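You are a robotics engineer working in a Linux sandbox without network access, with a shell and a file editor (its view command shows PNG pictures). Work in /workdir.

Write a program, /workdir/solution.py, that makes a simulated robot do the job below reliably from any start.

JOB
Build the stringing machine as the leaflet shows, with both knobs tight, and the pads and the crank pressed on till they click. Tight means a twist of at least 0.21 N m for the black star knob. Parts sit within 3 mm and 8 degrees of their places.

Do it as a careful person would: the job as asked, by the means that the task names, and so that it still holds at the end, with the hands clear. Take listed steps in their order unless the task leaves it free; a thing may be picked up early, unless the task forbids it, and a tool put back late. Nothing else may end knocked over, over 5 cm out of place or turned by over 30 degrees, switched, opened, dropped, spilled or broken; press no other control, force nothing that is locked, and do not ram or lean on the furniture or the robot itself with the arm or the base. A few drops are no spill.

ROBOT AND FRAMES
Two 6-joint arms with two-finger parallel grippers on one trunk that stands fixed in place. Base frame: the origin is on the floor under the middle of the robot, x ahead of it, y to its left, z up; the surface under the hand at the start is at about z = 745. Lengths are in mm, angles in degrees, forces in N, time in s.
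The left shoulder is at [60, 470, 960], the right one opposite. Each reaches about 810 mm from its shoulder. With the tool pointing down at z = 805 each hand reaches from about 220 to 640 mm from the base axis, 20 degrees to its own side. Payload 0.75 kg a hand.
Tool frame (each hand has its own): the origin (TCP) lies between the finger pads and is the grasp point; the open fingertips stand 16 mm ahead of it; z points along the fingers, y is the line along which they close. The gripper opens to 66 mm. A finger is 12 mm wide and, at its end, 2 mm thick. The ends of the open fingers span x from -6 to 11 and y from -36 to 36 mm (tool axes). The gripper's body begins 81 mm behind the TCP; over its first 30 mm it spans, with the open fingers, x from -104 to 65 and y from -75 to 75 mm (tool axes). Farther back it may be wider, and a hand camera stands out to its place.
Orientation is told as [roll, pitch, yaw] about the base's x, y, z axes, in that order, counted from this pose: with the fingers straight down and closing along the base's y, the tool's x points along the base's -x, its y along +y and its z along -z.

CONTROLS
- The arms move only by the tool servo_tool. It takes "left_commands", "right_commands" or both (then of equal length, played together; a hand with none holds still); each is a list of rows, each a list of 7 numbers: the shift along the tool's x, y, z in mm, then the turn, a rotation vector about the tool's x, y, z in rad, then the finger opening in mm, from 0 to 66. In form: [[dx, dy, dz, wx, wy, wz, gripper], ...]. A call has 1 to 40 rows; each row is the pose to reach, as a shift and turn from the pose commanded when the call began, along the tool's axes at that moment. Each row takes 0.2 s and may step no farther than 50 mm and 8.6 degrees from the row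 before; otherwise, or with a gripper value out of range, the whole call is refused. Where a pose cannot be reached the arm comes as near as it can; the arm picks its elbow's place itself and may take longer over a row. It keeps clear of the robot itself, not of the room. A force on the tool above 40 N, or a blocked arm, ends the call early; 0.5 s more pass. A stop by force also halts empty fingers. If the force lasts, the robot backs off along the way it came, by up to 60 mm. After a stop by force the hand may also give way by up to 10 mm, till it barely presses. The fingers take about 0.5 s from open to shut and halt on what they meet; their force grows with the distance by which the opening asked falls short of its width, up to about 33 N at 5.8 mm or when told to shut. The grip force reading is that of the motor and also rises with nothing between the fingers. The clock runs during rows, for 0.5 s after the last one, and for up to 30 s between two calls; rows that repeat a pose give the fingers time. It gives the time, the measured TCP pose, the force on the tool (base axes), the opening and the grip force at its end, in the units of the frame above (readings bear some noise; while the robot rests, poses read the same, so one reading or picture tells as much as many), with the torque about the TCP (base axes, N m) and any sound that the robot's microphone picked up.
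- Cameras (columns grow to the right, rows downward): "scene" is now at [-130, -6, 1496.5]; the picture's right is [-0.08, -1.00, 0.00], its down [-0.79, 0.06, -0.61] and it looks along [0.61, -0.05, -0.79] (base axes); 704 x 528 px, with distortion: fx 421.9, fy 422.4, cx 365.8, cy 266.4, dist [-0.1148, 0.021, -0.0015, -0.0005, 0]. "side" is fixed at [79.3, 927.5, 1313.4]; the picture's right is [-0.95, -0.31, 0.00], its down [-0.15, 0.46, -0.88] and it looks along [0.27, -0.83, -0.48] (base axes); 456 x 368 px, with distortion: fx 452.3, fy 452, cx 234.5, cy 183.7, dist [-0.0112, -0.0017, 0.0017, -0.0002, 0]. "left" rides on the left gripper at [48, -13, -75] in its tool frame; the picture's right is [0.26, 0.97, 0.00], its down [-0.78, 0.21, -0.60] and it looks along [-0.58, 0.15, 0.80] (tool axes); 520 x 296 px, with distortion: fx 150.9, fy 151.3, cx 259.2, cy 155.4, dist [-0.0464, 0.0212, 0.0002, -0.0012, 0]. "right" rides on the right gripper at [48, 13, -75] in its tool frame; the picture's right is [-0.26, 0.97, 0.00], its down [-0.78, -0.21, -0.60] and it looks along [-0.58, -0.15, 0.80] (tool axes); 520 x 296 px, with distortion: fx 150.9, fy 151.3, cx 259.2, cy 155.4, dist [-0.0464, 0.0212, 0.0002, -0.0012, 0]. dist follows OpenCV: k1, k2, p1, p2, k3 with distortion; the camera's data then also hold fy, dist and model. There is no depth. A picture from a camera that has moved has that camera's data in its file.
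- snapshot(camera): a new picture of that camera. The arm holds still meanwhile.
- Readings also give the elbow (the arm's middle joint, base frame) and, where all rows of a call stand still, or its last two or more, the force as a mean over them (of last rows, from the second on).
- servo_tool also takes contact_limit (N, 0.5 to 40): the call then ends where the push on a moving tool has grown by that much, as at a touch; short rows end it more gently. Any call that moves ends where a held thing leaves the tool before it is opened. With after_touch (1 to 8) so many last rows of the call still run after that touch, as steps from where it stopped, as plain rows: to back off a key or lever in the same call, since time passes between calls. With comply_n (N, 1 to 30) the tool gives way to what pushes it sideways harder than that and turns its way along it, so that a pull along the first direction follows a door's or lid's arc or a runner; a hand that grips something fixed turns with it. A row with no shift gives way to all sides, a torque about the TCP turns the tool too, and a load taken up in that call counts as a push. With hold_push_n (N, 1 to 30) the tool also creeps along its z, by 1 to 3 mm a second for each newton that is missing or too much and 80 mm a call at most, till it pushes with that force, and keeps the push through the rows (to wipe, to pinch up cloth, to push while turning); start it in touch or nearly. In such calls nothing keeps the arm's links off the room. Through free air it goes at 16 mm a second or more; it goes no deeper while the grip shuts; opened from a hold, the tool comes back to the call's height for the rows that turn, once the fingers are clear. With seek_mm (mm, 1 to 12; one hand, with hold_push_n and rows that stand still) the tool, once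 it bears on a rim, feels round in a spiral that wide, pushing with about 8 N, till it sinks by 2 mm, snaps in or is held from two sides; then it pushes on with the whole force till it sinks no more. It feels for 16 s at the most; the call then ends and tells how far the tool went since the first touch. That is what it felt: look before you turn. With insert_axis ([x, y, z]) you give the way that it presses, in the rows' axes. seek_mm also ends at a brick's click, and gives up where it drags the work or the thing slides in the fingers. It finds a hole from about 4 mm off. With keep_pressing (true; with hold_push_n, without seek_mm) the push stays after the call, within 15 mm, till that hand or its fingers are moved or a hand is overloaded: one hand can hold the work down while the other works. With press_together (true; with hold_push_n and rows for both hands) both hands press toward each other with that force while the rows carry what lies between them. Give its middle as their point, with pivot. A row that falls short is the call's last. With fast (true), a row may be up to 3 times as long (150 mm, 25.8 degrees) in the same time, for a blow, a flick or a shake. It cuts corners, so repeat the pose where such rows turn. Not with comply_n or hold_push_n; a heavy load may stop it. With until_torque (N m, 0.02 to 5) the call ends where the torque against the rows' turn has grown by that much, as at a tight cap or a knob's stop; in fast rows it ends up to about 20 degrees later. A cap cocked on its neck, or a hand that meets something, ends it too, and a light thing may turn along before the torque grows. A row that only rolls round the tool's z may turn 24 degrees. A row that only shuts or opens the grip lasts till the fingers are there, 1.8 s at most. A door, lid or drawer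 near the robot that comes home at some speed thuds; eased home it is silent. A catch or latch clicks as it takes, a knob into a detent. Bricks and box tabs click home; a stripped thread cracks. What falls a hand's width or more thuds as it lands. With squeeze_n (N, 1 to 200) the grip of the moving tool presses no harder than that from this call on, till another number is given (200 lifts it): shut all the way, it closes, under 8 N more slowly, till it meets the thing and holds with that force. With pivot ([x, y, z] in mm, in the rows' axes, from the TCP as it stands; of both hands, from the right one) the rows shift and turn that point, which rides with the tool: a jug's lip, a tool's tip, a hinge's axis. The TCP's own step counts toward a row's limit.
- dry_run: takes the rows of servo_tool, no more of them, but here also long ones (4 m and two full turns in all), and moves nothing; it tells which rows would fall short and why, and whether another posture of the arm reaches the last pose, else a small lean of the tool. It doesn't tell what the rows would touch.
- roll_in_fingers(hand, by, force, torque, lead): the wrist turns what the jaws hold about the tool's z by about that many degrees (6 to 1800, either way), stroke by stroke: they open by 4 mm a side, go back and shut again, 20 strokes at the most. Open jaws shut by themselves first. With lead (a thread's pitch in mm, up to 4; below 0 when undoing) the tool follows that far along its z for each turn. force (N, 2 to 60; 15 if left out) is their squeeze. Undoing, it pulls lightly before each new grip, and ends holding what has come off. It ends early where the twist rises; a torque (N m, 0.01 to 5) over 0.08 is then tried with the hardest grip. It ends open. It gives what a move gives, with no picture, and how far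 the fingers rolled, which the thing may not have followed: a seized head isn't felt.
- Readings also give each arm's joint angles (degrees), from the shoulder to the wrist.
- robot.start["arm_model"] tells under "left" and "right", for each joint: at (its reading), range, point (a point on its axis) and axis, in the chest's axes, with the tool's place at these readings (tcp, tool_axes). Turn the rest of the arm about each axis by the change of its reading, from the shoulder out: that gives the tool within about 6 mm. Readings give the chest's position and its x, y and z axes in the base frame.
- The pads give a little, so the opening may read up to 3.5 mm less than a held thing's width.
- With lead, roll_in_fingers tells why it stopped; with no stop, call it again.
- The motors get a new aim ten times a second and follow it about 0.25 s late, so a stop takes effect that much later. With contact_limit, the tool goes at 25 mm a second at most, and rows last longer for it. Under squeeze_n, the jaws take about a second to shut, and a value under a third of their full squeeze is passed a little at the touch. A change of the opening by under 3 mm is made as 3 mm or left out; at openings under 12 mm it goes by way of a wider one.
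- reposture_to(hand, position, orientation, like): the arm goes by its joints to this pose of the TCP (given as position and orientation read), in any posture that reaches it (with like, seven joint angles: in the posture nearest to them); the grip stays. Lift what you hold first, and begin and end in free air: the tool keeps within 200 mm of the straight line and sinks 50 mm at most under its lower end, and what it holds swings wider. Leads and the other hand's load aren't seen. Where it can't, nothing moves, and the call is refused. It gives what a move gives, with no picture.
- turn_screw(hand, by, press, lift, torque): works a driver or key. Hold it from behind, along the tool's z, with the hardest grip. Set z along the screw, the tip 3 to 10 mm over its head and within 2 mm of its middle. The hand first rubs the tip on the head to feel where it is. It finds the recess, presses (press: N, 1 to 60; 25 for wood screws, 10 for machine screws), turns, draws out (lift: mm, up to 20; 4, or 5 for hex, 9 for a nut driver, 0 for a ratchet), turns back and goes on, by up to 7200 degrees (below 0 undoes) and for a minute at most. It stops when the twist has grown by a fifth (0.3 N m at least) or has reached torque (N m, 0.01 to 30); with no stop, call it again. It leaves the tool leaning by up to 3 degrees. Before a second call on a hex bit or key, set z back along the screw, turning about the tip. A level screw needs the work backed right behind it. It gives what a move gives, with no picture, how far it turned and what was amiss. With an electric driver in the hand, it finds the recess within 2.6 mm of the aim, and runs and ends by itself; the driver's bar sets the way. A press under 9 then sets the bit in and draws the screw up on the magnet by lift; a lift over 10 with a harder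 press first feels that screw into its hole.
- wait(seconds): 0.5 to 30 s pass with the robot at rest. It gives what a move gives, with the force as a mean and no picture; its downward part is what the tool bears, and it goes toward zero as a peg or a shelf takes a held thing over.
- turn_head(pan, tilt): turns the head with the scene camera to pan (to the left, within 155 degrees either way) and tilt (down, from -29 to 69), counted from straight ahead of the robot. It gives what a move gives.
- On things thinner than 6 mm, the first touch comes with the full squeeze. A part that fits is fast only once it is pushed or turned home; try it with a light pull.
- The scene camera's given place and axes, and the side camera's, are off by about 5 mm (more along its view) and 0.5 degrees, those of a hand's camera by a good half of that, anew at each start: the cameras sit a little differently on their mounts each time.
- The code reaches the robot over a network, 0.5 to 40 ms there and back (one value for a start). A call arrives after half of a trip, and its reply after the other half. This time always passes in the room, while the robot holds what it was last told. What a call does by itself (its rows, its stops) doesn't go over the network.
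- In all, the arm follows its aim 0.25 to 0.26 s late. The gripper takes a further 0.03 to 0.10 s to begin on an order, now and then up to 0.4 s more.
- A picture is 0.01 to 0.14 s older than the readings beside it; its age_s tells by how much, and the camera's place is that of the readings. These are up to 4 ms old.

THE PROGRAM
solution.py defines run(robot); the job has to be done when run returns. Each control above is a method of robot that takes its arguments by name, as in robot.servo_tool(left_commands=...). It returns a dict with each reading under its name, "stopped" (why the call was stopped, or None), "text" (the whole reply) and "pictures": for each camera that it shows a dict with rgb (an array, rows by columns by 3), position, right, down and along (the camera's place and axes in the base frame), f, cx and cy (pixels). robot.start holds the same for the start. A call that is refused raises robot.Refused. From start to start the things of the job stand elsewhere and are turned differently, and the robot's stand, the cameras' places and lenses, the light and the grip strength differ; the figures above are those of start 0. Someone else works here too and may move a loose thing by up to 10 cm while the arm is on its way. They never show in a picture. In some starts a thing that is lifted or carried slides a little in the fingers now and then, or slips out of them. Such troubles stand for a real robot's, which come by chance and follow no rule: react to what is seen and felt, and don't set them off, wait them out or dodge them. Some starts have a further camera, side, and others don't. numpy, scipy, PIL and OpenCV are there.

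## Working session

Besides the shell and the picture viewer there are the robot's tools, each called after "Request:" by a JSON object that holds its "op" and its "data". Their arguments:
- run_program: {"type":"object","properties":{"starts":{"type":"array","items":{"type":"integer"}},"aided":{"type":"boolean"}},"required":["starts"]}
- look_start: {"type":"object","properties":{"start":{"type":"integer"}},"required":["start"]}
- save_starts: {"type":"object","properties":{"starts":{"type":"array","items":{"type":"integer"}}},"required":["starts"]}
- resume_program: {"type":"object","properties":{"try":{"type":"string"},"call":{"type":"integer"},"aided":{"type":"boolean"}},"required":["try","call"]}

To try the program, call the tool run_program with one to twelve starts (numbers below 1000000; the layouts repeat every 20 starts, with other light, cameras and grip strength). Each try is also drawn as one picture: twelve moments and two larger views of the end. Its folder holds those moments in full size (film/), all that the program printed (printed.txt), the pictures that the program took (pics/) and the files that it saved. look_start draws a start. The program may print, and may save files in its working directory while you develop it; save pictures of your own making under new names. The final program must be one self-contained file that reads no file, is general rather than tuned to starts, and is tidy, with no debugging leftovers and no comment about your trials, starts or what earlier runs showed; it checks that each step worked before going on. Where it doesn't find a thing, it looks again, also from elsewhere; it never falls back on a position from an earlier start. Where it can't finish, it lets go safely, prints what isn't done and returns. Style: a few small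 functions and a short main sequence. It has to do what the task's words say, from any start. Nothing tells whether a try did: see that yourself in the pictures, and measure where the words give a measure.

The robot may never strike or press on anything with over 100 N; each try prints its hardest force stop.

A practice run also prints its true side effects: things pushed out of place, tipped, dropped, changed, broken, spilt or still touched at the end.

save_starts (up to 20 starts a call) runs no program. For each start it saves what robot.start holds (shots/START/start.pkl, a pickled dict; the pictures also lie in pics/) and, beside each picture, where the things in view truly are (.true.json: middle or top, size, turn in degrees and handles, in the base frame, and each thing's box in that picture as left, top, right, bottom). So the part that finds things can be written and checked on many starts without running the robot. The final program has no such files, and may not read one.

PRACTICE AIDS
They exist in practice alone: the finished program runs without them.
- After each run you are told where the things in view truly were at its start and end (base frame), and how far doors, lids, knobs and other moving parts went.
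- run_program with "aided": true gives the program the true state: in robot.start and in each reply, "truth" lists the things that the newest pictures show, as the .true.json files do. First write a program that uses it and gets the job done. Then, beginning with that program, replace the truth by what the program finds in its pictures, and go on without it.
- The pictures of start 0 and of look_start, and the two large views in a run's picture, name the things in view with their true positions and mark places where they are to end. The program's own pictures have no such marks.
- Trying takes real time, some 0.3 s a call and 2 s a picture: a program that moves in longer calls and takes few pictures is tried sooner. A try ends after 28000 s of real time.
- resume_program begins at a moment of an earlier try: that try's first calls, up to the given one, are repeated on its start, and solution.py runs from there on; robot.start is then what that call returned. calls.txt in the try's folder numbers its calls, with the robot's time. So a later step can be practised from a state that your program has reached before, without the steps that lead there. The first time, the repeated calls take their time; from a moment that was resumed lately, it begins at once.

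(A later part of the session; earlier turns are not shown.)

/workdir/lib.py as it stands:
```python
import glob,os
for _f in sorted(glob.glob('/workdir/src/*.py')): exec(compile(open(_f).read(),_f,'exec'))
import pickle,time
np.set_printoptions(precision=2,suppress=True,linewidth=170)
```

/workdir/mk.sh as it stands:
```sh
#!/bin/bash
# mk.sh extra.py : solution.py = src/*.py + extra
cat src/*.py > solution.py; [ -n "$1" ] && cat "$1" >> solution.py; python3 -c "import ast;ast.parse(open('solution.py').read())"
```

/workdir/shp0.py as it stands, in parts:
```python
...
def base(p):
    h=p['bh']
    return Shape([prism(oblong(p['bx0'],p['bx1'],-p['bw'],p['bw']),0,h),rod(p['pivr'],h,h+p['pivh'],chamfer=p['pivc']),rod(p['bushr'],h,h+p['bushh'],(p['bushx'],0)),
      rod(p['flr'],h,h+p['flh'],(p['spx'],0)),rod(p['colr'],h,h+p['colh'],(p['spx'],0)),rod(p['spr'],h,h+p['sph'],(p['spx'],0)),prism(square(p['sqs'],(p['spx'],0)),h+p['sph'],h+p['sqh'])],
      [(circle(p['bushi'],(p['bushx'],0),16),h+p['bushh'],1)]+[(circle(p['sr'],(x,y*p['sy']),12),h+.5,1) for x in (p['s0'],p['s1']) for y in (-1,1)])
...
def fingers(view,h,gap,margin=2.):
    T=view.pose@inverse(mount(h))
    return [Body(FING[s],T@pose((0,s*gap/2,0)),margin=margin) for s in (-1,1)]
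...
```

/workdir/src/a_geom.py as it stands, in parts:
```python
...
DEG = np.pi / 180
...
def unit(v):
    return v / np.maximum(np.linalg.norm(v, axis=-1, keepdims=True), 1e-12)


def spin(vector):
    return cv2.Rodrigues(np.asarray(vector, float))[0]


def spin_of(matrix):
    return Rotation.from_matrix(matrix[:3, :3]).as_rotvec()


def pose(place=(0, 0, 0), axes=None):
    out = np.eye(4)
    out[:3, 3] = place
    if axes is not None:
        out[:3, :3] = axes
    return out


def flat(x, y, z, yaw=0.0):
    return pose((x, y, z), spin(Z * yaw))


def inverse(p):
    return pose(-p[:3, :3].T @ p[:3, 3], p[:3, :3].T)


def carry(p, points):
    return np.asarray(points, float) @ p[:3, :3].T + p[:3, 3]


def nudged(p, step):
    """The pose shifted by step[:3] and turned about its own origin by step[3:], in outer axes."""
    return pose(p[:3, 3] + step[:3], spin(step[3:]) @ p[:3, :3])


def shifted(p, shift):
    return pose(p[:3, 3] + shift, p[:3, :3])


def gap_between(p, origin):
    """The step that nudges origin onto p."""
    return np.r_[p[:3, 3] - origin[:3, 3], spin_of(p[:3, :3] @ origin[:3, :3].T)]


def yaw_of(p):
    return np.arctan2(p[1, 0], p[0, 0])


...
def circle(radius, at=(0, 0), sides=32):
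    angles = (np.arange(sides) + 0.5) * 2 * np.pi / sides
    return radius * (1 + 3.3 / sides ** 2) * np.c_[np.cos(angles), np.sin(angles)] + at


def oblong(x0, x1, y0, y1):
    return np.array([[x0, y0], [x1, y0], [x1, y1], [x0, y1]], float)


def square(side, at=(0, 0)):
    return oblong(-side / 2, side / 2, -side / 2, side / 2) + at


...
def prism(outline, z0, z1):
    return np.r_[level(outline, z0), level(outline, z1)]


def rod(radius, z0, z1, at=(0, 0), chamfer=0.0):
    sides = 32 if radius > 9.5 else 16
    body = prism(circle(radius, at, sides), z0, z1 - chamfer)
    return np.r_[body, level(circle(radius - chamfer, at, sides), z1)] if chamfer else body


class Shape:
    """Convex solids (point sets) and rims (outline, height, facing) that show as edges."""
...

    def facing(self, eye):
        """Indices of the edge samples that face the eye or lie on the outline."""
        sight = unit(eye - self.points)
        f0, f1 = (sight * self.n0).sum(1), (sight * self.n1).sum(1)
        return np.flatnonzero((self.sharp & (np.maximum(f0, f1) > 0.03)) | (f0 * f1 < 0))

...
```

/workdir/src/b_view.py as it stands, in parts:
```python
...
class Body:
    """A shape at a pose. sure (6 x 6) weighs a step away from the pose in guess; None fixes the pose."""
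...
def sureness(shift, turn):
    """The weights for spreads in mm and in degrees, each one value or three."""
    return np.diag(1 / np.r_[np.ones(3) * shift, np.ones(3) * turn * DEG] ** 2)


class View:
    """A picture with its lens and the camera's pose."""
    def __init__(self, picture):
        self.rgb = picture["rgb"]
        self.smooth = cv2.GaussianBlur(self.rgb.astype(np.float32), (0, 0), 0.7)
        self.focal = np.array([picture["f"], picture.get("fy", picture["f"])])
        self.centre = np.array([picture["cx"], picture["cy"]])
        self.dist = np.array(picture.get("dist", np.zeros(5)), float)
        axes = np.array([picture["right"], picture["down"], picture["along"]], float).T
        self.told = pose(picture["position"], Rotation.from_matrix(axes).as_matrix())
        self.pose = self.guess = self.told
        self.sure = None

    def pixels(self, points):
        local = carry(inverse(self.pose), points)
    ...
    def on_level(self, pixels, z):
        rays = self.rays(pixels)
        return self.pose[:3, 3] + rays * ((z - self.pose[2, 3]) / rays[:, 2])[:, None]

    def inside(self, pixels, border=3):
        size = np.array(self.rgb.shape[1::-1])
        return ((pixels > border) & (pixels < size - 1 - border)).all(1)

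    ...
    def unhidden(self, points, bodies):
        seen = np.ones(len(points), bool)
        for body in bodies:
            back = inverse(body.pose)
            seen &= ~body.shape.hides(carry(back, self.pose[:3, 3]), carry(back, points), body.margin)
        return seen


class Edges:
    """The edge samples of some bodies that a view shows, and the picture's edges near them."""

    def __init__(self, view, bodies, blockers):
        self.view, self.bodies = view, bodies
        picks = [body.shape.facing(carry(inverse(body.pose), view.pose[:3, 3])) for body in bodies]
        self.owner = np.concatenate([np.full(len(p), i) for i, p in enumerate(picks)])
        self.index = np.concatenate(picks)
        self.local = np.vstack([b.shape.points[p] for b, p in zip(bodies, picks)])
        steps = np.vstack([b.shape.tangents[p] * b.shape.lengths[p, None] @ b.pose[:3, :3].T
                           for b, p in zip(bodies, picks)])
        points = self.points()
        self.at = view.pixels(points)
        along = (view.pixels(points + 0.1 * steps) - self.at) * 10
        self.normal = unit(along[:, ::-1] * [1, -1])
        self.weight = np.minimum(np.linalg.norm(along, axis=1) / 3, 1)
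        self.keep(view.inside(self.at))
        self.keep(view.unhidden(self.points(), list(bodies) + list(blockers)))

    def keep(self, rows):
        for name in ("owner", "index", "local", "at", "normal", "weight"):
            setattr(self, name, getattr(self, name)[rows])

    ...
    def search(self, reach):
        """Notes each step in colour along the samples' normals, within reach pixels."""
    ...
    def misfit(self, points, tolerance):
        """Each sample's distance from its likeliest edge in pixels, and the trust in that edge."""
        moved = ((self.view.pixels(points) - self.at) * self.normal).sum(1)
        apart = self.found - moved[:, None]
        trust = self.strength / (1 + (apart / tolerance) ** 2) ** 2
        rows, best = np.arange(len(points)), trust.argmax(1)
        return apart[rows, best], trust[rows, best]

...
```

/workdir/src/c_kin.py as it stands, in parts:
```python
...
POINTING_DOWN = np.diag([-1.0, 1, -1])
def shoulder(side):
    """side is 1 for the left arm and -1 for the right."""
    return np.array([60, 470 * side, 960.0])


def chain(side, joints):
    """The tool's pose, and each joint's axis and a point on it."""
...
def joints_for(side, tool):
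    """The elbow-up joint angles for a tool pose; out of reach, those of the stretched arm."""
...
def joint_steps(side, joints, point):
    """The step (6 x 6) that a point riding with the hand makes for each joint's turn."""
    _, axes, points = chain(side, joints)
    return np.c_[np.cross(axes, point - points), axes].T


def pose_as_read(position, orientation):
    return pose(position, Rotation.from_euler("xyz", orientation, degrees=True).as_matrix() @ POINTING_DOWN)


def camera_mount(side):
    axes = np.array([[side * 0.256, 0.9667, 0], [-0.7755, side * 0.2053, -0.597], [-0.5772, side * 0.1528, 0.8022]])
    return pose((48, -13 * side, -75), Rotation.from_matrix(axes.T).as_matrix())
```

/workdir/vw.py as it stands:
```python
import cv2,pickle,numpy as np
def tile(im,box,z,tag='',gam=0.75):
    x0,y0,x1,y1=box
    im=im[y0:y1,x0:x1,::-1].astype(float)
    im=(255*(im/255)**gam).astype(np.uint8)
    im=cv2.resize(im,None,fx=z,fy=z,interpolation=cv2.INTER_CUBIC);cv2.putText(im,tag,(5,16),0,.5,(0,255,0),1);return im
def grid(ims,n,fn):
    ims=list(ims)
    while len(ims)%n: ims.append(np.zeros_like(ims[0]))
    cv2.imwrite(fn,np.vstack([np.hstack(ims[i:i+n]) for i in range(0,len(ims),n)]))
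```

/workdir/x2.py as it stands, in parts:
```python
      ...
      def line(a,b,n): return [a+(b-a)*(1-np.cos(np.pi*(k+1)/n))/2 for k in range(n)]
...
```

```bash
cd /workdir
python3 - <<'E'
s=open('src/b_view.py').read()
s=s.replace("""        self.pose = self.guess = self.told
        self.sure = None
""","""        self.pose = self.guess = self.told
        self.sure = None
        self.blockers = []
""")
s=s.replace("""    def __init__(self, view, bodies, blockers):
        self.view, self.bodies = view, bodies
        picks = [body.shape.facing(carry(inverse(body.pose), view.pose[:3, 3])) for body in bodies]""",
"""    def __init__(self, view, bodies, blockers=(), outline=False):
        self.view, self.bodies = view, bodies
        picks = [body.shape.facing(carry(inverse(body.pose), view.pose[:3, 3]), outline) for body in bodies]""")
s=s.replace("""        self.keep(view.inside(self.at))
        self.keep(view.unhidden(self.points(), list(bodies) + list(blockers)))""","""        self.keep(view.inside(self.at))
        self.keep(view.unhidden(self.points(), [*bodies, *blockers, *view.blockers]))""")
s+='''

def fit(views, bodies, blockers=(), reaches=(4, 2.5, 1.5), outline=False):
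    """Moves the views and bodies that are free till the model's edges lie on the pictures' edges.

    Each free thing is left with evidence, the weight (6 x 6) that the pictures alone give to its pose.
    """
    free = [thing for thing in (*views, *bodies) if thing.sure is not None]
    slots = {id(thing): slice(6 * k, 6 * k + 6) for k, thing in enumerate(free)}
    for reach in reaches:
        found = [Edges(view, bodies, blockers, outline) for view in views]
        found = [edges for edges in found if len(edges.at)]
        for edges in found:
            edges.search(reach)
        for tolerance in (0.7 * reach, 0.5 * reach, 0.35 * reach):
            weights, pull = np.zeros((6 * len(free),) * 2), np.zeros(6 * len(free))
            for edges in found:
                points = edges.points()
                apart, trust = edges.misfit(points, tolerance)
                slopes = edges.slopes(points)
                effect = np.zeros((len(points), len(pull)))
                for thing, share in [(edges.view, -1)] + [(b, edges.owner[:, None] == k) for k, b in enumerate(bodies)]:
                    if thing.sure is not None:
                        effect[:, slots[id(thing)]] = share * np.c_[slopes, np.cross(points - thing.pose[:3, 3], slopes)]
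                weighed = effect.T * (trust * edges.weight / (0.3 + 0.1 * reach ** 2))
                weights += weighed @ effect
                pull += weighed @ apart
            for thing in free:
                slot = slots[id(thing)]
                thing.evidence = weights[slot, slot].copy()
                weights[slot, slot] += thing.sure
                pull[slot] -= thing.sure @ gap_between(thing.pose, thing.guess)
            step = np.linalg.solve(weights, pull)
            for thing in free:
                thing.pose = nudged(thing.pose, step[slots[id(thing)]])


def agreement(views, bodies, blockers=()):
    """The length of model edge that the pictures bear out, and the length in view, in steps of 3 pixels."""
    borne, shown = 0.0, 1e-6
    for view in views:
        edges = Edges(view, bodies, blockers)
        if len(edges.at):
            edges.search(1.5)
            borne += edges.misfit(edges.points(), 1.2)[1] @ edges.weight
            shown += edges.weight.sum()
    return borne, shown
'''
open('src/b_view.py','w').write(s)
s=open('src/a_geom.py').read()
s=s.replace("""    def facing(self, eye):
        \"\"\"Indices of the edge samples that face the eye or lie on the outline.\"\"\"""","""    def facing(self, eye, outline=False):
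        \"\"\"Indices of the edge samples on the outline and, unless only that is asked, those facing the eye.\"\"\"""")
s=s.replace("return np.flatnonzero((self.sharp & (np.maximum(f0, f1) > 0.03)) | (f0 * f1 < 0))","return np.flatnonzero((self.sharp & (np.maximum(f0, f1) > 0.03) & (not outline)) | (f0 * f1 < 0))")
open('src/a_geom.py','w').write(s)
E
cat > src/d_shapes.py <<'E'


# ---------------------------------------------------------------- the things of the job

TABLE = 745.0
BOARD = 9.0
DECK = 33.7
BUSH, SPINDLE, POST = (60, 0), (236.5, 0), 150
FORK_PINS = ((42, 70), (42, -70))

SLAB = prism(oblong(-165, 273.7, -59.4, 59.4), 3, DECK)
BASE = Shape(
    [SLAB, rod(7.8, DECK, DECK + 36), rod(10.7, DECK, DECK + 12, BUSH), rod(23.3, DECK, DECK + 6, SPINDLE),
     rod(15.3, DECK, DECK + 46, SPINDLE), rod(5.4, DECK, DECK + 89.5, SPINDLE),
     prism(square(8, SPINDLE), DECK + 89.5, DECK + 100)],
    [(circle(4.3, BUSH, 16), DECK + 12, 1)]
    + [(circle(3.1, (x, y), 8), DECK + 0.5, 1) for x in (-146, 173.3) for y in (-44.8, 44.8)], spacing=4)
BOARDS = {1: Shape([prism(oblong(-165, 165, -99.7, 99.7), 0, BOARD)], spacing=6),
          -1: Shape([prism(oblong(-165, 165, -104.7, 104.7), 0, BOARD)], spacing=6)}


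def through(outline, height):
    return [(outline, height, 1), (outline, 0, -1)]


def fork_arm(pin):
    way = unit(np.array([36, np.sign(pin[1]) * 50]))
    turns = np.linspace(-90, 90, 7) * DEG
    tip = pin + np.outer(np.cos(turns), way * 10.5) + np.outer(np.sin(turns), way[::-1] * [12, -12])
    return prism(np.r_[tip, np.array([[-8, 20], [17, 20]]) * np.sign(pin)], 0, 9.2)


RING = Shape([rod(27, 0, 12)], through(circle(8.3), 12))
BAR = Shape([prism(oblong(-170, 170, -24, 24), 0, 14)]
            + [solid for x in (-POST, POST) for solid in (prism(square(11.7, (x, 0)), 14, 67), rod(3.6, 67, 82, (x, 0)))],
            through(circle(8.3), 14) + through(circle(4.3, (60, 0), 16), 14) + through(circle(4.3, (-60, 0), 16), 14),
            spacing=3)
PIN = Shape([rod(10, 22.3, 42, chamfer=1.1), rod(3.8, 0, 22.3)])
TOWER = Shape([prism(square(40), 0, 45)], through(square(13), 45))
FORK = Shape([prism(square(39.8), 0, 9.2), prism(oblong(-36, -20, -14, 14), 0, 9.2)]
             + [solid for pin in FORK_PINS for solid in (fork_arm(pin), rod(3.7, 9.2, 22, pin))], through(square(13), 9.2))
KNOB = Shape([prism(15.5 * np.c_[np.cos(np.arange(6) * 60 * DEG), np.sin(np.arange(6) * 60 * DEG)], 5.5, 21.7),
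              rod(8.9, 0, 5.5)])
PAD = Shape([rod(9, 0, 20, chamfer=1.4)], [(circle(4, sides=16), 0, -1)])
WHEEL = Shape([rod(26, 0, 10.2)], through(circle(6.6, sides=16), 10.2))
DRUM = Shape([rod(22, 0, 4), rod(15, 4, 30), rod(22, 30, 34)], through(circle(6.1, sides=16), 34))
CRANK = Shape([prism(square(21.6), 0, 12.3), prism(oblong(10.8, 59.6, -6.5, 6.5), 0, 9.5), rod(8, 9.5, 40, (50, 0), 1.3)],
              through(square(9), 12.3))
HOLDER = Shape([rod(10.6, 0, 23.7)], [(circle(5.7, sides=16), 23.7, 1)])

FINGER = np.array([[10.5, 0, 16], [1, 0, 16], [10.5, 2, 16], [1, 2, 16], [27, 0, -42], [27, 10, -42], [-20, 0, -50],
                   [-20, 18, -50], [20, 20, -40]])
KNUCKLE = np.array([[x, y, z] for y in (0, 26) for x, z in
                    ((29, -46), (31, -52), (28, -58), (22, -81), (-24, -81), (-24, -50), (24, -42))])
FINGERS = {side: Shape([FINGER * [1, side, 1], KNUCKLE * [1, side, 1]], spacing=4) for side in (1, -1)}
E
cat > src/e_arm.py <<'E'


# ---------------------------------------------------------------- an arm that learns its own errors

OPEN = 66.0
FRICTION = np.array([0.3, 0.55, 0.4, 0.15, 0.15, 0.25]) * DEG
ERROR_SPREADS = np.r_[[2.5 * DEG] * 6, 9, 9, 7, [0.5 * DEG] * 3, [2.5] * 3, [0.4 * DEG] * 3]
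PICTURE_SCATTER = np.linalg.inv(sureness(0.4, 0.12))


def sag(side, joints):
    """How far the soft joints give way under the arm's own weight."""
    points = chain(side, joints)[2]
    out = (points - points[0])[:, :2] @ [np.cos(joints[0]), -side * np.sin(joints[0])]
    return np.array([0, out[4] / 400, (out[4] - out[2]) / 545, 0, 0, 0]) * DEG


class Arm:
    """One arm. Tool poses are true ones, in the frame in which the table and the machine's base are placed.

    errors holds the joints' offsets, the step of the arm's foot and the step of the camera on its mount.
    """

    def __init__(self, robot, name):
        self.robot, self.name, self.side = robot, name, 1 if name == "left" else -1
        self.errors, self.spread, self.fixes = np.zeros(18), np.diag(ERROR_SPREADS ** 2), []
        self.opening, self.way, self.trim = OPEN, np.ones(6), np.zeros(6)
        self.note(robot.start)
        self.aim = self.joints
        camera = chain(self.side, self.joints)[0] @ camera_mount(self.side)
        self.picture_offset = np.array(robot.start["pictures"][name]["position"]) - camera[:3, 3]

    def note(self, reply):
        self.reply = reply
        self.joints = joints_for(self.side, pose_as_read(self.reading("position"), self.reading("orientation")))
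        self.gap = self.reading("finger_gap")

    def reading(self, what):
        return self.reply[f"{self.name}_{what}"]

    def foot(self):
        place = pose(shoulder(self.side))
        return nudged(place, self.errors[6:12]) @ inverse(place)

    def mount(self):
        return nudged(camera_mount(self.side), self.errors[12:])

    def tool(self, joints=None):
        return self.foot() @ chain(self.side, (self.joints if joints is None else joints) + self.errors[:6])[0]

    def joints_to(self, tool):
        return joints_for(self.side, inverse(self.foot()) @ tool) - self.errors[:6]

    def camera_steps(self, joints):
        """The camera's pose, and its step (6 x 18) for each of the errors."""
        tool = self.tool(joints)
        camera = tool @ self.mount()
        foot = np.eye(6)
        foot[:3, 3:] = np.cross(np.eye(3), camera[:3, 3] - shoulder(self.side)).T
        turns = joint_steps(self.side, joints + self.errors[:6], camera[:3, 3] - self.errors[6:9])
        return camera, np.c_[turns, foot, np.kron(np.eye(2), tool[:3, :3])]

    def look(self):
        view = View(self.robot.snapshot(camera=self.name)["pictures"][self.name])
        view.joints = joints_for(self.side, shifted(view.told, -self.picture_offset) @ inverse(camera_mount(self.side)))
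        view.gap = self.gap
        self.place_view(view)
        return view

    def place_view(self, view):
        """Sets the view's pose, and how sure it is, by what the arm has learnt."""
        view.pose, steps = self.camera_steps(view.joints)
        view.guess, view.sure = view.pose, np.linalg.inv(steps @ self.spread @ steps.T + PICTURE_SCATTER)
        view.tool = self.tool(view.joints)
        view.blockers = [Body(FINGERS[s], view.tool @ pose((0, s * view.gap / 2, 0)), margin=2.5) for s in (1, -1)]

    def learn(self, views):
        """Fits the errors to views whose poses were measured against the machine's base."""
        for view in views:
            evidence = view.evidence / 3
            self.fixes.append((view.joints, view.pose, evidence @ np.linalg.inv(np.eye(6) + PICTURE_SCATTER @ evidence)))
        for sweep in range(3):
            weights, pull = np.diag(ERROR_SPREADS ** -2), -self.errors / ERROR_SPREADS ** 2
            for joints, seen, sure in self.fixes:
                camera, steps = self.camera_steps(joints)
                miss = gap_between(seen, camera)
                weighed = steps.T @ sure / (1 + (sweep > 0) * (miss @ sure @ miss) / 20)
                weights, pull = weights + weighed @ steps, pull + weighed @ miss
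            self.spread = np.linalg.inv(weights)
            self.errors = self.errors + self.spread @ pull

    def send(self, aims, openings=None, **options):
        """One call of servo_tool through the commanded joint angles in aims."""
        start = inverse(chain(self.side, self.aim)[0])
        steps = [start @ chain(self.side, aim)[0] for aim in aims]
        openings = [self.opening] * len(aims) if openings is None else openings
        rows = [[*map(float, np.r_[step[:3, 3], spin_of(step), opening])] for step, opening in zip(steps, openings)]
        self.note(self.robot.servo_tool(**{f"{self.name}_commands": rows}, **options))
        self.aim, self.opening = aims[-1], openings[-1]
        if self.reply["stopped"] or "hold_push_n" in options:
            self.aim = self.joints - sag(self.side, self.joints)
        return self.reply

    def aims_for(self, path):
        """Commands that lead the joints along the path in spite of sag and friction."""
        aims, last = [], self.joints
        for joints in path:
            moving = abs(joints - last) > 0.2 * DEG
            self.way, last = np.where(moving, np.sign(joints - last), self.way), np.where(moving, joints, last)
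            aims.append(joints - sag(self.side, joints) + self.trim + FRICTION * self.way)
        return aims

    def follow(self, corners, pace=1.0):
        """Goes through the joint angles in corners, gently at both ends. False if it was stopped."""
        corners = np.array([self.joints, *corners])
        lengths = [max(abs(b - a).max() / (6 * DEG), abs(b - a).sum() / (7 * DEG),
                       np.linalg.norm(gap_between(self.tool(b), self.tool(a))[:3]) / 32, 1e-3)
                   for a, b in zip(corners, corners[1:])]
        marks = np.r_[0, np.cumsum(lengths)] / pace
        count = int(np.ceil(marks[-1])) + 2
        speeds = np.minimum(1, np.minimum(np.arange(count) + 1, count - np.arange(count)) / 2.5)
        times = np.cumsum(speeds) / speeds.sum() * marks[-1]
        aims = self.aims_for(np.array([np.interp(times, marks, column) for column in corners.T]).T)
        for first in range(0, count, 22):
            if self.send(aims[first:first + 22])["stopped"]:
                return False
        return True

    def slide_to(self, tool, pace=0.4):
        """Moves the tool in a straight line."""
        here = self.tool()
        step = gap_between(tool, here)
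        count = int(np.linalg.norm(step[:3]) / 25) + 1
        return self.follow([self.joints_to(nudged(here, step * (k + 1) / count)) for k in range(count)], pace)

    def settle(self, tool, within=1.0, coming=-Z, tries=5):
        """Backs off a little and comes again till the tool rests at the pose. Gives the miss in mm."""
        goal = self.joints_to(tool)
        way = np.where(goal - self.joints_to(shifted(tool, -coming * 10)) < -0.05 * DEG, -1, 1)
        for attempt in range(tries + 1):
            step = gap_between(self.tool(), tool)
            miss = np.linalg.norm(step * [1, 1, 0.6, 40, 40, 40])
            if miss < within or attempt == tries:
                return miss
            error = goal - self.joints
            self.trim = self.trim + error * np.where(abs(error) > 0.35 * DEG, 0.8, 0.4)
            self.send(self.aims_for([goal - way * DEG * back for back in (0.7, 0.7, 0.45, 0.2, 0.0)]))

    def jump_to(self, joints):
        """Goes by the joints in free air, which also makes the commanded pose known again."""
        self.aim, self.trim = joints - sag(self.side, joints), np.zeros(6)
        tool = chain(self.side, self.aim)[0]
        turns = Rotation.from_matrix(tool[:3, :3] @ POINTING_DOWN).as_euler("xyz", degrees=True)
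        self.note(self.robot.reposture_to(hand=self.name, position=tool[:3, 3].tolist(), orientation=turns.tolist(),
                                          like=np.insert(self.aim / DEG, 2, 0).tolist()))

    def fingers_to(self, opening, **options):
        return self.send([self.aim] * 2, [opening] * 2, **options)
E
python3 -c "
from lib import *
print('ok')"
```

```text
ok
```

```bash
cd /workdir; python3 - <<'E'
s=open('src/a_geom.py').read()
s+='''
    def distance(self, points, within):
        """How near the nearest of the points comes, if nearer than within; below zero inside."""
        points = points[np.linalg.norm(points - self.middle, axis=1) < self.radius + within]
        for planes, middle, radius in self.solids if len(points) else ():
            near = points[np.linalg.norm(points - middle, axis=1) < radius + within]
            if len(near):
                within = min(within, (near @ planes[:, :3].T + planes[:, 3]).max(1).min())
        return within


def clearance(bodies, others, within=25.0):
    """The least gap between two sets of bodies, up to within."""
    for a, b in itertools.product(bodies, others):
        between = inverse(b.pose) @ a.pose
        if np.linalg.norm(carry(between, a.shape.middle) - b.shape.middle) < a.shape.radius + b.shape.radius + within:
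            within = min(within, b.shape.distance(carry(between, a.shape.points), max(within, 0)))
            within = min(within, a.shape.distance(carry(inverse(between), b.shape.points), max(within, 0)))
    return within
'''
open('src/a_geom.py','w').write(s)
s=open('src/d_shapes.py').read()
s+='''HOUSING = Shape([prism(oblong(-30, 30, -75, 75), -104, -81), prism(oblong(-32, 32, -40, 40), -225, -104),
                 prism(oblong(30, 65, -28, 28), -100, -66),
                 np.array([[x, y, z] for y in (-23, 23) for x, z in ((-30, -100), (-103, -94), (-113, -117), (-74, -137), (-30, -125))])],
                spacing=6)
'''
open('src/d_shapes.py','w').write(s)
E
cat > src/f_base.py <<'E'


# ---------------------------------------------------------------- the machine's base as a landmark


def blue_of(view):
    red, green, blue = np.moveaxis(view.smooth, 2, 0)
    return (blue > 1.2 * red + 4) & (blue > 1.08 * green)


def largest(mask):
    count, labels, stats, _ = cv2.connectedComponentsWithStats(mask.astype(np.uint8))
    return labels == 1 + stats[1:, cv2.CC_STAT_AREA].argmax() if count > 1 else mask


def find_base(view):
    """The base as a scene picture shows it, or None."""
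    mask = largest(cv2.morphologyEx(blue_of(view).astype(np.uint8), cv2.MORPH_OPEN, np.ones((5, 5))))
    if mask.sum() < 500:
        return None
    spots = view.on_level(np.argwhere(mask)[::3, ::-1], TABLE + 25)[:, :2]
    middle = spots.mean(0)
    way = np.linalg.eigh(np.cov(spots.T))[1][:, 1]
    tries = []
    for along in (way, -way):
        base = Body(BASE, flat(*(middle - 57 * along), TABLE, np.arctan2(along[1], along[0])),
                    sureness([20, 20, 0.01], [0.001, 0.001, 5]))
        fit([view], [base], reaches=(9, 6, 4, 2.5, 1.5))
        tries.append((np.divide(*agreement([view], [base])), base.pose))
    share, place = max(tries, key=lambda t: t[0])
    return Body(BASE, place) if share > 0.3 else None


def align(view, base, blockers=()):
    """Measures a hand picture's pose against the base. Tells whether that worked."""
    doubt = np.sqrt(np.trace(np.linalg.inv(view.sure)[3:, 3:])) * view.focal[0]
    if doubt > 2.5:
        picture, view.smooth = view.smooth, cv2.GaussianBlur(
            np.repeat(largest(blue_of(view))[..., None], 3, 2) * np.float32(120), (0, 0), 1.0)
        fit([view], [Body(Shape([SLAB], spacing=4), base.pose)], [base], (24, 16, 10, 6), outline=True)
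        view.smooth = picture
    fit([view], [base], blockers, (5, 3.5, 2.5, 1.5, 1.5) if doubt > 1.2 else (2.5, 1.5, 1.5))
    borne, shown = agreement([view], [base], blockers)
    return borne > 25 and borne > 0.3 * shown


def hand_axes(arm, spot, out=0.0, aside=0.0, roll=0.0):
    """Tool axes over a spot, the fingers leaning out from the shoulder and aside, rolled about them (degrees)."""
    away = spot - shoulder(arm.side)
    return (spin(Z * np.arctan2(away[1], away[0])) @ spin(np.array([aside, -out, 0]) * DEG)
            @ spin(Z * roll * DEG) @ POINTING_DOWN)


def looking(arm, spot, axes, distance):
    """The tool pose with these axes from which the hand camera sees the spot clear of the fingers."""
    sight = unit(np.array([-0.22, 0.06 * arm.side, 1]))
    return pose(spot - axes @ (sight * distance + camera_mount(arm.side)[:3, 3]), axes)


def in_reach(arm, tool):
    """The joint angles for a tool pose if they keep clear of the joints' ends, else None."""
    joints = arm.joints_to(tool)
    low, high = np.array([-75, -85, 30, -120, 14, -165]) * DEG, np.array([105, 66, 165, 120, 119, 165]) * DEG
    return joints if ((joints > low) & (joints < high)).all() else None


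def parked(side):
    axes = spin(Z * side * 40 * DEG) @ POINTING_DOWN
    return joints_for(side, pose((275, 650 * side, 1010), axes))
E
cat > xlib.py <<'E'

import pickle,time
np.set_printoptions(precision=2,suppress=True,linewidth=170)
LOG=[]
def keep(v,tag,hand=None,**k):
    LOG.append(dict(tag=tag,hand=hand,pic=dict(rgb=v.rgb,f=v.focal[0],fy=v.focal[1],cx=v.centre[0],cy=v.centre[1],dist=v.dist,position=v.told[:3,3],right=v.told[:3,0],down=v.told[:3,1],along=v.told[:3,2]),pose=v.pose,joints=getattr(v,'joints',None),gap=getattr(v,'gap',None),tool=getattr(v,'tool',None),**k))
def dump(**k): pickle.dump((LOG,k),open('log.pkl','wb'))
def extra(r): return [l for l in r['text'].split('\n') if not l.startswith(('t:','left','right','chest','head'))] or ''
E
cat xlib.py > x3.py; cat >> x3.py <<'E'
def run(robot):
    arms=[Arm(robot,n) for n in ('left','right')]
    for a in arms: a.jump_to(parked(a.side))
    robot.turn_head(pan=0,tilt=52)
    sv=View(robot.snapshot(camera='scene')['pictures']['scene']);base=find_base(sv);keep(sv,'scene');print(base.pose[:3,3],yaw_of(base.pose)/DEG,agreement([sv],[base]))
    for pan in (-22,22):
        robot.turn_head(pan=pan,tilt=52);keep(View(robot.snapshot(camera='scene')['pictures']['scene']),'scene')
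    robot.turn_head(pan=0,tilt=52)
    for a in arms:
        near=-110 if a.side>0 else 200
        for k,(x,out,aside,roll,d) in enumerate([(0,20,0,0,290),(0,15,0,70,260),(0,15,0,-70,260),(0,20,25,0,260),(0,20,-25,20,260),(90,35,0,0,240),(90,35,0,140,240),(0,5,0,-140,230),(0,45,20,60,300),(0,45,-20,-60,300),(90,30,0,-50,200),(0,10,0,30,190)]):
            spot=carry(base.pose,[near+a.side*x,0,DECK]);q=None
            while q is None and out<60: q=in_reach(a,looking(a,spot,hand_axes(a,spot,out,aside,roll),d));out+=5
            if q is None: print('skip',k);continue
            a.follow([q]);t=time.time();v=a.look();p0=v.pose;ok=align(v,base);keep(v,'cal',a.name)
            b,s=agreement([v],[base]);g=gap_between(v.pose,p0)
            if ok:a.learn([v])
            print(a.name,k,ok,'%.0f/%.0f'%(b,s),g[:3],g[3:]/DEG,'z%.0f'%a.tool()[2,3],'%.1fs'%(time.time()-t))
        print(a.errors[:6]/DEG,a.errors[6:9],a.errors[9:12]/DEG,a.errors[12:15],a.errors[15:]/DEG);print(np.sqrt(np.diag(a.spread))[[6,7,8,12,13,14]])
        if a.side<0:
            for roll,lean in ((0,0),(90,0),(90,50)):
                spot=np.array([330,-150,1080.]);a.follow([a.joints_to(pose(spot,hand_axes(a,spot,lean,0,roll+-50)))]);keep(View(robot.snapshot(camera='scene')['pictures']['scene']),'hand',T=a.tool())
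                if 'side' in robot.start['pictures']: keep(View(robot.snapshot(camera='side')['pictures']['side']),'hand',T=a.tool())
            for lean in (-20,0):
                spot=np.array([290,-250,960.]);a.follow([a.joints_to(pose(spot,hand_axes(a,spot,lean,0,-140)))]);keep(a.look(),'plate',a.name)
        a.follow([parked(a.side)])
    dump(base=base.pose,errors=[a.errors for a in arms])
E
./mk.sh x3.py
```

```text
(no output)
```

Request:
{"op": "run_program", "data": {"starts": [0]}}

```text
start 0: the program ran to its end; ended at 263 s after 105 calls; force stops 0; side effects: none; picture: runs/007_start0/film.png
truly, at the start (base frame, mm): white bearing ring middle [398.0, 371.0, 760.0], turned -71.0 degrees; turntable bar middle [269.0, -31.0, 786.0], turned 95.0 degrees; yellow lock pin middle [268.0, 383.0, 775.0], turned 95.0 degrees; black tower middle [405.0, 284.0, 776.0], turned 18.0 degrees; support fork middle [558.0, 400.0, 765.0], turned 74.0 degrees; black tower middle [396.0, -413.0, 776.0], turned 90.0 degrees; support fork middle [564.0, -386.0, 765.0], turned -140.0 degrees; toothed wheel middle [276.0, -266.0, 759.0], turned 161.0 degrees; green string drum middle [386.0, -274.0, 771.0], turned 90.0 degrees; black star knob middle [230.0, 297.0, 759.0], turned 100.0 degrees; red side pad middle [303.0, 334.0, 764.0], turned 141.0 degrees; red side pad middle [357.0, 455.0, 764.0], turned 106.0 degrees; black star knob middle [391.0, -345.0, 765.0], turned 90.0 degrees; red side pad middle [383.0, -464.0, 755.0], turned -12.0 degrees; red side pad middle [264.0, -373.0, 764.0], turned -9.0 degrees; winding crank middle [324.0, -379.0, 774.0], turned -90.0 degrees
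truly, at the end (base frame, mm): white bearing ring middle [398.0, 371.0, 760.0], turned -71.0 degrees; turntable bar middle [269.0, -31.0, 786.0], turned 95.0 degrees; yellow lock pin middle [268.0, 383.0, 775.0], turned 95.0 degrees; black tower middle [405.0, 284.0, 776.0], turned 18.0 degrees; support fork middle [558.0, 400.0, 765.0], turned 74.0 degrees; black tower middle [396.0, -413.0, 776.0], turned 90.0 degrees; support fork middle [564.0, -386.0, 765.0], turned -140.0 degrees; toothed wheel middle [276.0, -266.0, 759.0], turned 161.0 degrees; green string drum middle [386.0, -274.0, 771.0], turned 90.0 degrees; black star knob middle [230.0, 297.0, 759.0], turned 100.0 degrees; red side pad middle [303.0, 334.0, 764.0], turned 141.0 degrees; red side pad middle [357.0, 455.0, 764.0], turned 106.0 degrees; black star knob middle [391.0, -345.0, 765.0], turned 90.0 degrees; red side pad middle [383.0, -464.0, 755.0], turned -12.0 degrees; red side pad middle [264.0, -373.0, 764.0], turned -9.0 degrees; winding crank middle [324.0, -379.0, 774.0], turned -90.0 degrees
[436.09  62.2  745.  ] -89.94603071347781 (np.float64(243.46498976166006), np.float64(353.1834779873858))
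left 0 True 144/215 [-8.5  -6.12 -0.25] [-3.82  0.36  3.45] z972 0.5s
left 1 True 155/190 [3.24 0.67 6.69] [-0.09  1.89  0.16] z956 0.3s
left 2 True 217/273 [ 3.52 -2.4  -2.13] [0.47 0.29 0.29] z950 0.4s
left 3 False 32/181 [-4.84  0.18 -4.33] [ 0.63  1.72 -0.48] z927 0.3s
left 4 True 217/275 [ 2.33  1.44 -0.8 ] [-0.15 -0.35  0.79] z930 0.3s
left 5 True 169/238 [-0.51 -1.94 -0.9 ] [-0.03 -0.2  -0.11] z907 0.4s
left 6 True 198/265 [-0.02  3.05 -0.17] [-0.32  0.04  0.02] z909 0.3s
left 7 True 295/366 [ 2.67 -2.43 -1.42] [0.35 0.5  0.  ] z928 0.6s
left 8 True 150/211 [ 1.85 -1.    1.43] [0.59 0.14 0.12] z915 0.5s
left 9 True 133/223 [-1.17 -1.09 -1.54] [-0.14  0.23  0.05] z905 0.5s
left 10 True 209/271 [-0.07 -0.28 -0.27] [ 0.16 -0.16  0.32] z883 0.6s
left 11 True 175/241 [ 1.09 -0.92 -0.21] [ 0.    0.16 -0.04] z888 0.4s
[-0.54  0.61 -0.51  3.58 -0.46  2.02] [-2.81 -4.15  4.21] [ 0.13 -0.46  0.02] [ 0.06  3.58 -0.61] [ 0.11  0.11 -0.13]
[1.47 1.8  1.72 0.49 0.51 1.14]
right 0 True 179/290 [ -3.31 -13.04   7.32] [ 1.84 -1.45  2.08] z979 0.6s
right 1 True 238/344 [-0.97 -0.67 -9.1 ] [ 0.19 -0.05  0.17] z941 0.4s
right 2 True 191/293 [-0.13 -1.24  1.99] [ 0.36 -0.24  0.  ] z952 0.4s
right 3 True 212/270 [0.27 1.65 1.03] [-0.26 -0.4  -0.38] z930 0.6s
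right 4 True 212/303 [-0.06  1.02 -0.66] [ 0.03 -0.26 -0.23] z928 0.3s
right 5 True 224/373 [-0.42 -0.41 -0.54] [ 0.14 -0.19  0.24] z906 0.5s
right 6 True 269/360 [ 2.06 -2.1  -3.47] [0.22 0.47 0.14] z907 0.4s
right 7 True 144/202 [-0.18 -1.46 -1.33] [ 0.02 -0.09 -0.02] z929 0.4s
right 8 True 187/296 [-0.45  0.73 -0.25] [ 0.07 -0.12 -0.01] z909 0.3s
right 9 True 218/294 [ 1.63 -0.01  0.36] [-0.29  0.05 -0.15] z911 0.4s
right 10 True 228/357 [-1.05 -0.11 -1.04] [ 0.07 -0.38 -0.18] z884 0.4s
right 11 True 208/313 [ 0.9   0.47 -0.73] [0.06 0.05 0.07] z889 0.4s
[-0.22 -0.28 -0.05  1.05 -1.91 -2.62] [ -6.73 -14.29  -1.73] [-0.04 -0.03 -0.01] [-0.82  0.99 -0.71] [-0.02 -0.44 -0.09]
[1.31 1.29 1.44 0.35 0.45 0.93]
```

```bash
cd /workdir; cat > off.py <<'E'
from lib import *
from vw import *
def draw(view,bodies,z=2,box=None,gam=.75,blockers=(),tag=''):
    im=(255*(view.rgb[:,:,::-1]/255.)**gam).astype(np.uint8)
    x0,y0,x1,y1=box or (0,0,im.shape[1],im.shape[0])
    im=cv2.resize(im[y0:y1,x0:x1],None,fx=z,fy=z,interpolation=cv2.INTER_CUBIC)
    if bodies:
      E=Edges(view,bodies,blockers)
      if len(E.at):
        E.search(1.5);tr=E.misfit(E.points(),1.2)[1]
        for k,u in enumerate(E.at):
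            c=(0,255,0) if tr[k]>.15 else (255,0,255)
            x,y=np.round((u-[x0,y0]+.5)*z-.5).astype(int)
            if 0<=x<im.shape[1] and 0<=y<im.shape[0]: im[y:y+1+(z>2),x:x+1+(z>2)]=c
    cv2.putText(im,tag,(4,14),0,.5,(255,255,0))
    return im
def around(v,pt,r=60):
    h,w=v.rgb.shape[:2];u=v.pixels(np.array([pt]))[0].astype(int);x=np.clip(u[0]-r,0,w-2*r);y=np.clip(u[1]-r,0,h-2*r);return (x,y,x+2*r,y+2*r)
class FakeArm(Arm):
    def __init__(s,name,errors=None):
        s.name=name;s.side=1 if name=='left' else -1;s.errors=np.zeros(18) if errors is None else errors;s.spread=np.diag(ERROR_SPREADS**2);s.fixes=[];s.gap=66
def load(run):
    L,k=pickle.load(open(glob.glob(f'/workdir/runs/{run}*/log.pkl')[0],'rb'))
    for l in L:
        v=l['v']=View(l['pic']);v.pose=v.guess=l['pose'];v.joints=l['joints'];v.gap=l['gap'];v.tool=l.get('tool')
        if v.tool is not None: v.blockers=[Body(FINGERS[s], v.tool @ pose((0, s * v.gap / 2, 0)), margin=2.5) for s in (1, -1)]
    return L,k
E
cat > t2.py <<'E'
from off import *
L,k=load('007');base=Body(BASE,k['base']);ims=[]
for h in ('left','right'):
    a=FakeArm(h);V=[l['v'] for l in L if l['hand']==h and l['tag']=='cal']
    a.errors=k['errors'][h=='right'];a.spread*=.003
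    for it in range(2):
        for v in V:
            a.place_view(v);v.sure=sureness(3,1);fit([v],[base],reaches=(3,2,1.5,1.5))
        a.fixes=[];a.learn(V)
    for v in V:
        g=gap_between(v.pose,a.camera_steps(v.joints)[0]);C=np.sqrt(np.diag(np.linalg.inv(v.evidence)))
        print(h,g[:3],g[3:]/DEG,'sd',C[:3],C[3:]/DEG,'at base',carry(v.pose@inverse(a.camera_steps(v.joints)[0]),v.pose[:3,3]+v.tool[:3,2]*180)-(v.pose[:3,3]+v.tool[:3,2]*180))
    print(a.errors[:6]/DEG,a.errors[6:9],a.errors[9:12]/DEG,a.errors[12:15],a.errors[15:]/DEG)
for l in L:
    if l['tag']=='hand':
        T=l['T'];ims.append(draw(l['v'],[Body(HOUSING,T)]+[Body(FINGERS[s],T@pose((0,33*s,0))) for s in (1,-1)],2,around(l['v'],T[:3,3]-T[:3,2]*90,130),gam=.5))
grid(ims,3,'v/a.png')
E
python3 t2.py
```

```text
left [-3.43  0.16 -2.71] [-0.19 -0.65  0.42] sd [1.84 1.39 2.13] [0.27 0.46 0.1 ] at base [-1.16 -0.08 -2.07]
left [-0.    1.19  4.12] [0.02 0.45 0.04] sd [1.33 2.27 0.82] [0.44 0.3  0.2 ] at base [-1.32  1.27  3.86]
left [ 1.02  2.2  -2.67] [-0.39  0.06 -0.06] sd [1.81 0.51 0.91] [0.13 0.41 0.07] at base [ 0.8   0.96 -2.54]
left [-0.25 -1.39  4.64] [-0.01  0.57 -0.04] sd [0.76 2.71 2.37] [0.45 0.41 0.34] at base [-1.73 -1.48  3.74]
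left [-0.06  0.37 -1.97] [-0.17 -0.28 -0.08] sd [1.24 0.3  0.94] [0.1  0.31 0.06] at base [ 0.56 -0.09 -1.68]
left [-1.94 -0.03 -1.88] [-0.15 -0.68 -0.15] sd [0.49 1.01 1.09] [0.22 0.24 0.14] at base [-0.35 -0.62 -0.86]
left [-0.27  3.31  1.42] [-0.59  0.1  -0.04] sd [1.07 1.32 0.74] [0.3  0.28 0.1 ] at base [-0.57  1.76  2.02]
left [ 1.46 -0.59 -1.44] [ 0.05  0.34 -0.08] sd [0.8  0.42 0.47] [0.08 0.19 0.03] at base [ 0.39 -0.45 -1.52]
left [ 1.19 -0.32 -0.42] [ 0.25 -0.08 -0.03] sd [0.97 2.62 1.43] [0.27 0.2  0.43] at base [ 1.34  0.13 -0.38]
left [ 0.65 -2.21 -2.68] [-0.11 -0.25 -0.05] sd [1.11 0.78 1.23] [0.13 0.32 0.13] at base [ 1.05 -2.5  -2.17]
left [-2.07  0.67 -0.01] [ 0.16 -0.58  0.34] sd [0.69 0.52 0.61] [0.1  0.22 0.07] at base [-0.12  1.45  0.43]
left [ 3.86 -1.6   1.61] [ 0.34  1.04 -0.21] sd [0.69 0.75 0.54] [0.19 0.21 0.06] at base [ 0.59 -0.66  1.01]
[-0.64  0.75 -0.51  3.54 -0.44  1.99] [-2.37 -5.08  3.88] [-0.06 -0.35  0.03] [-0.37  3.32 -1.52] [ 0.04  0.16 -0.11]
right [-0.75  2.76  2.12] [-0.3   0.24 -0.84] sd [1.21 1.05 0.95] [0.22 0.27 0.13] at base [-0.72  1.17  1.66]
right [1.2  0.63 0.16] [-0.14  0.21  0.02] sd [0.62 0.45 0.49] [0.11 0.17 0.07] at base [ 0.56  0.21 -0.04]
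right [ 1.14 -1.93 -0.97] [0.42 0.01 0.41] sd [0.92 0.8  0.55] [0.17 0.22 0.11] at base [ 0.89 -0.38 -0.76]
right [-0.41  0.92  1.81] [-0.51  0.04 -0.08] sd [0.52 0.77 0.64] [0.22 0.15 0.08] at base [-0.37 -0.41  0.98]
right [-0.9   0.82  0.61] [-0.07  0.   -0.16] sd [0.77 0.78 0.95] [0.13 0.26 0.16] at base [-0.96  0.39  0.62]
right [-1.9  -0.9  -1.19] [ 0.09 -0.68  0.28] sd [0.41 0.3  0.52] [0.07 0.17 0.08] at base [-0.5  -0.34 -0.28]
right [ 0.61 -0.37 -0.97] [ 0.19  0.05 -0.09] sd [0.32 0.23 0.28] [0.06 0.1  0.05] at base [ 0.6   0.02 -0.77]
right [-0.04 -2.02 -0.38] [ 0.48  0.05 -0.05] sd [0.86 0.97 0.42] [0.25 0.21 0.14] at base [-0.19 -0.51 -0.31]
right [-0.44  1.06  1.11] [-0.29 -0.03 -0.13] sd [0.7  0.62 0.87] [0.16 0.16 0.14] at base [-0.1   0.35  0.52]
right [ 1.23 -0.59  0.28] [-0.09  0.05  0.17] sd [0.76 1.49 1.19] [0.16 0.19 0.25] at base [ 1.   -0.39  0.09]
right [-4.19 -0.89 -2.44] [ 0.13 -1.24 -0.06] sd [0.41 0.43 0.38] [0.08 0.15 0.05] at base [-0.7  -0.6  -1.06]
right [1.74 0.15 0.37] [0.07 0.46 0.02] sd [0.43 0.21 0.31] [0.07 0.15 0.07] at base [0.3  0.38 0.2 ]
[-0.1  -0.3   0.01  1.02 -1.94 -2.53] [ -5.6  -15.3   -2.23] [-0.01 -0.06 -0.  ] [-1.14  1.61 -0.02] [ 0.1  -0.47 -0.1 ]
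```

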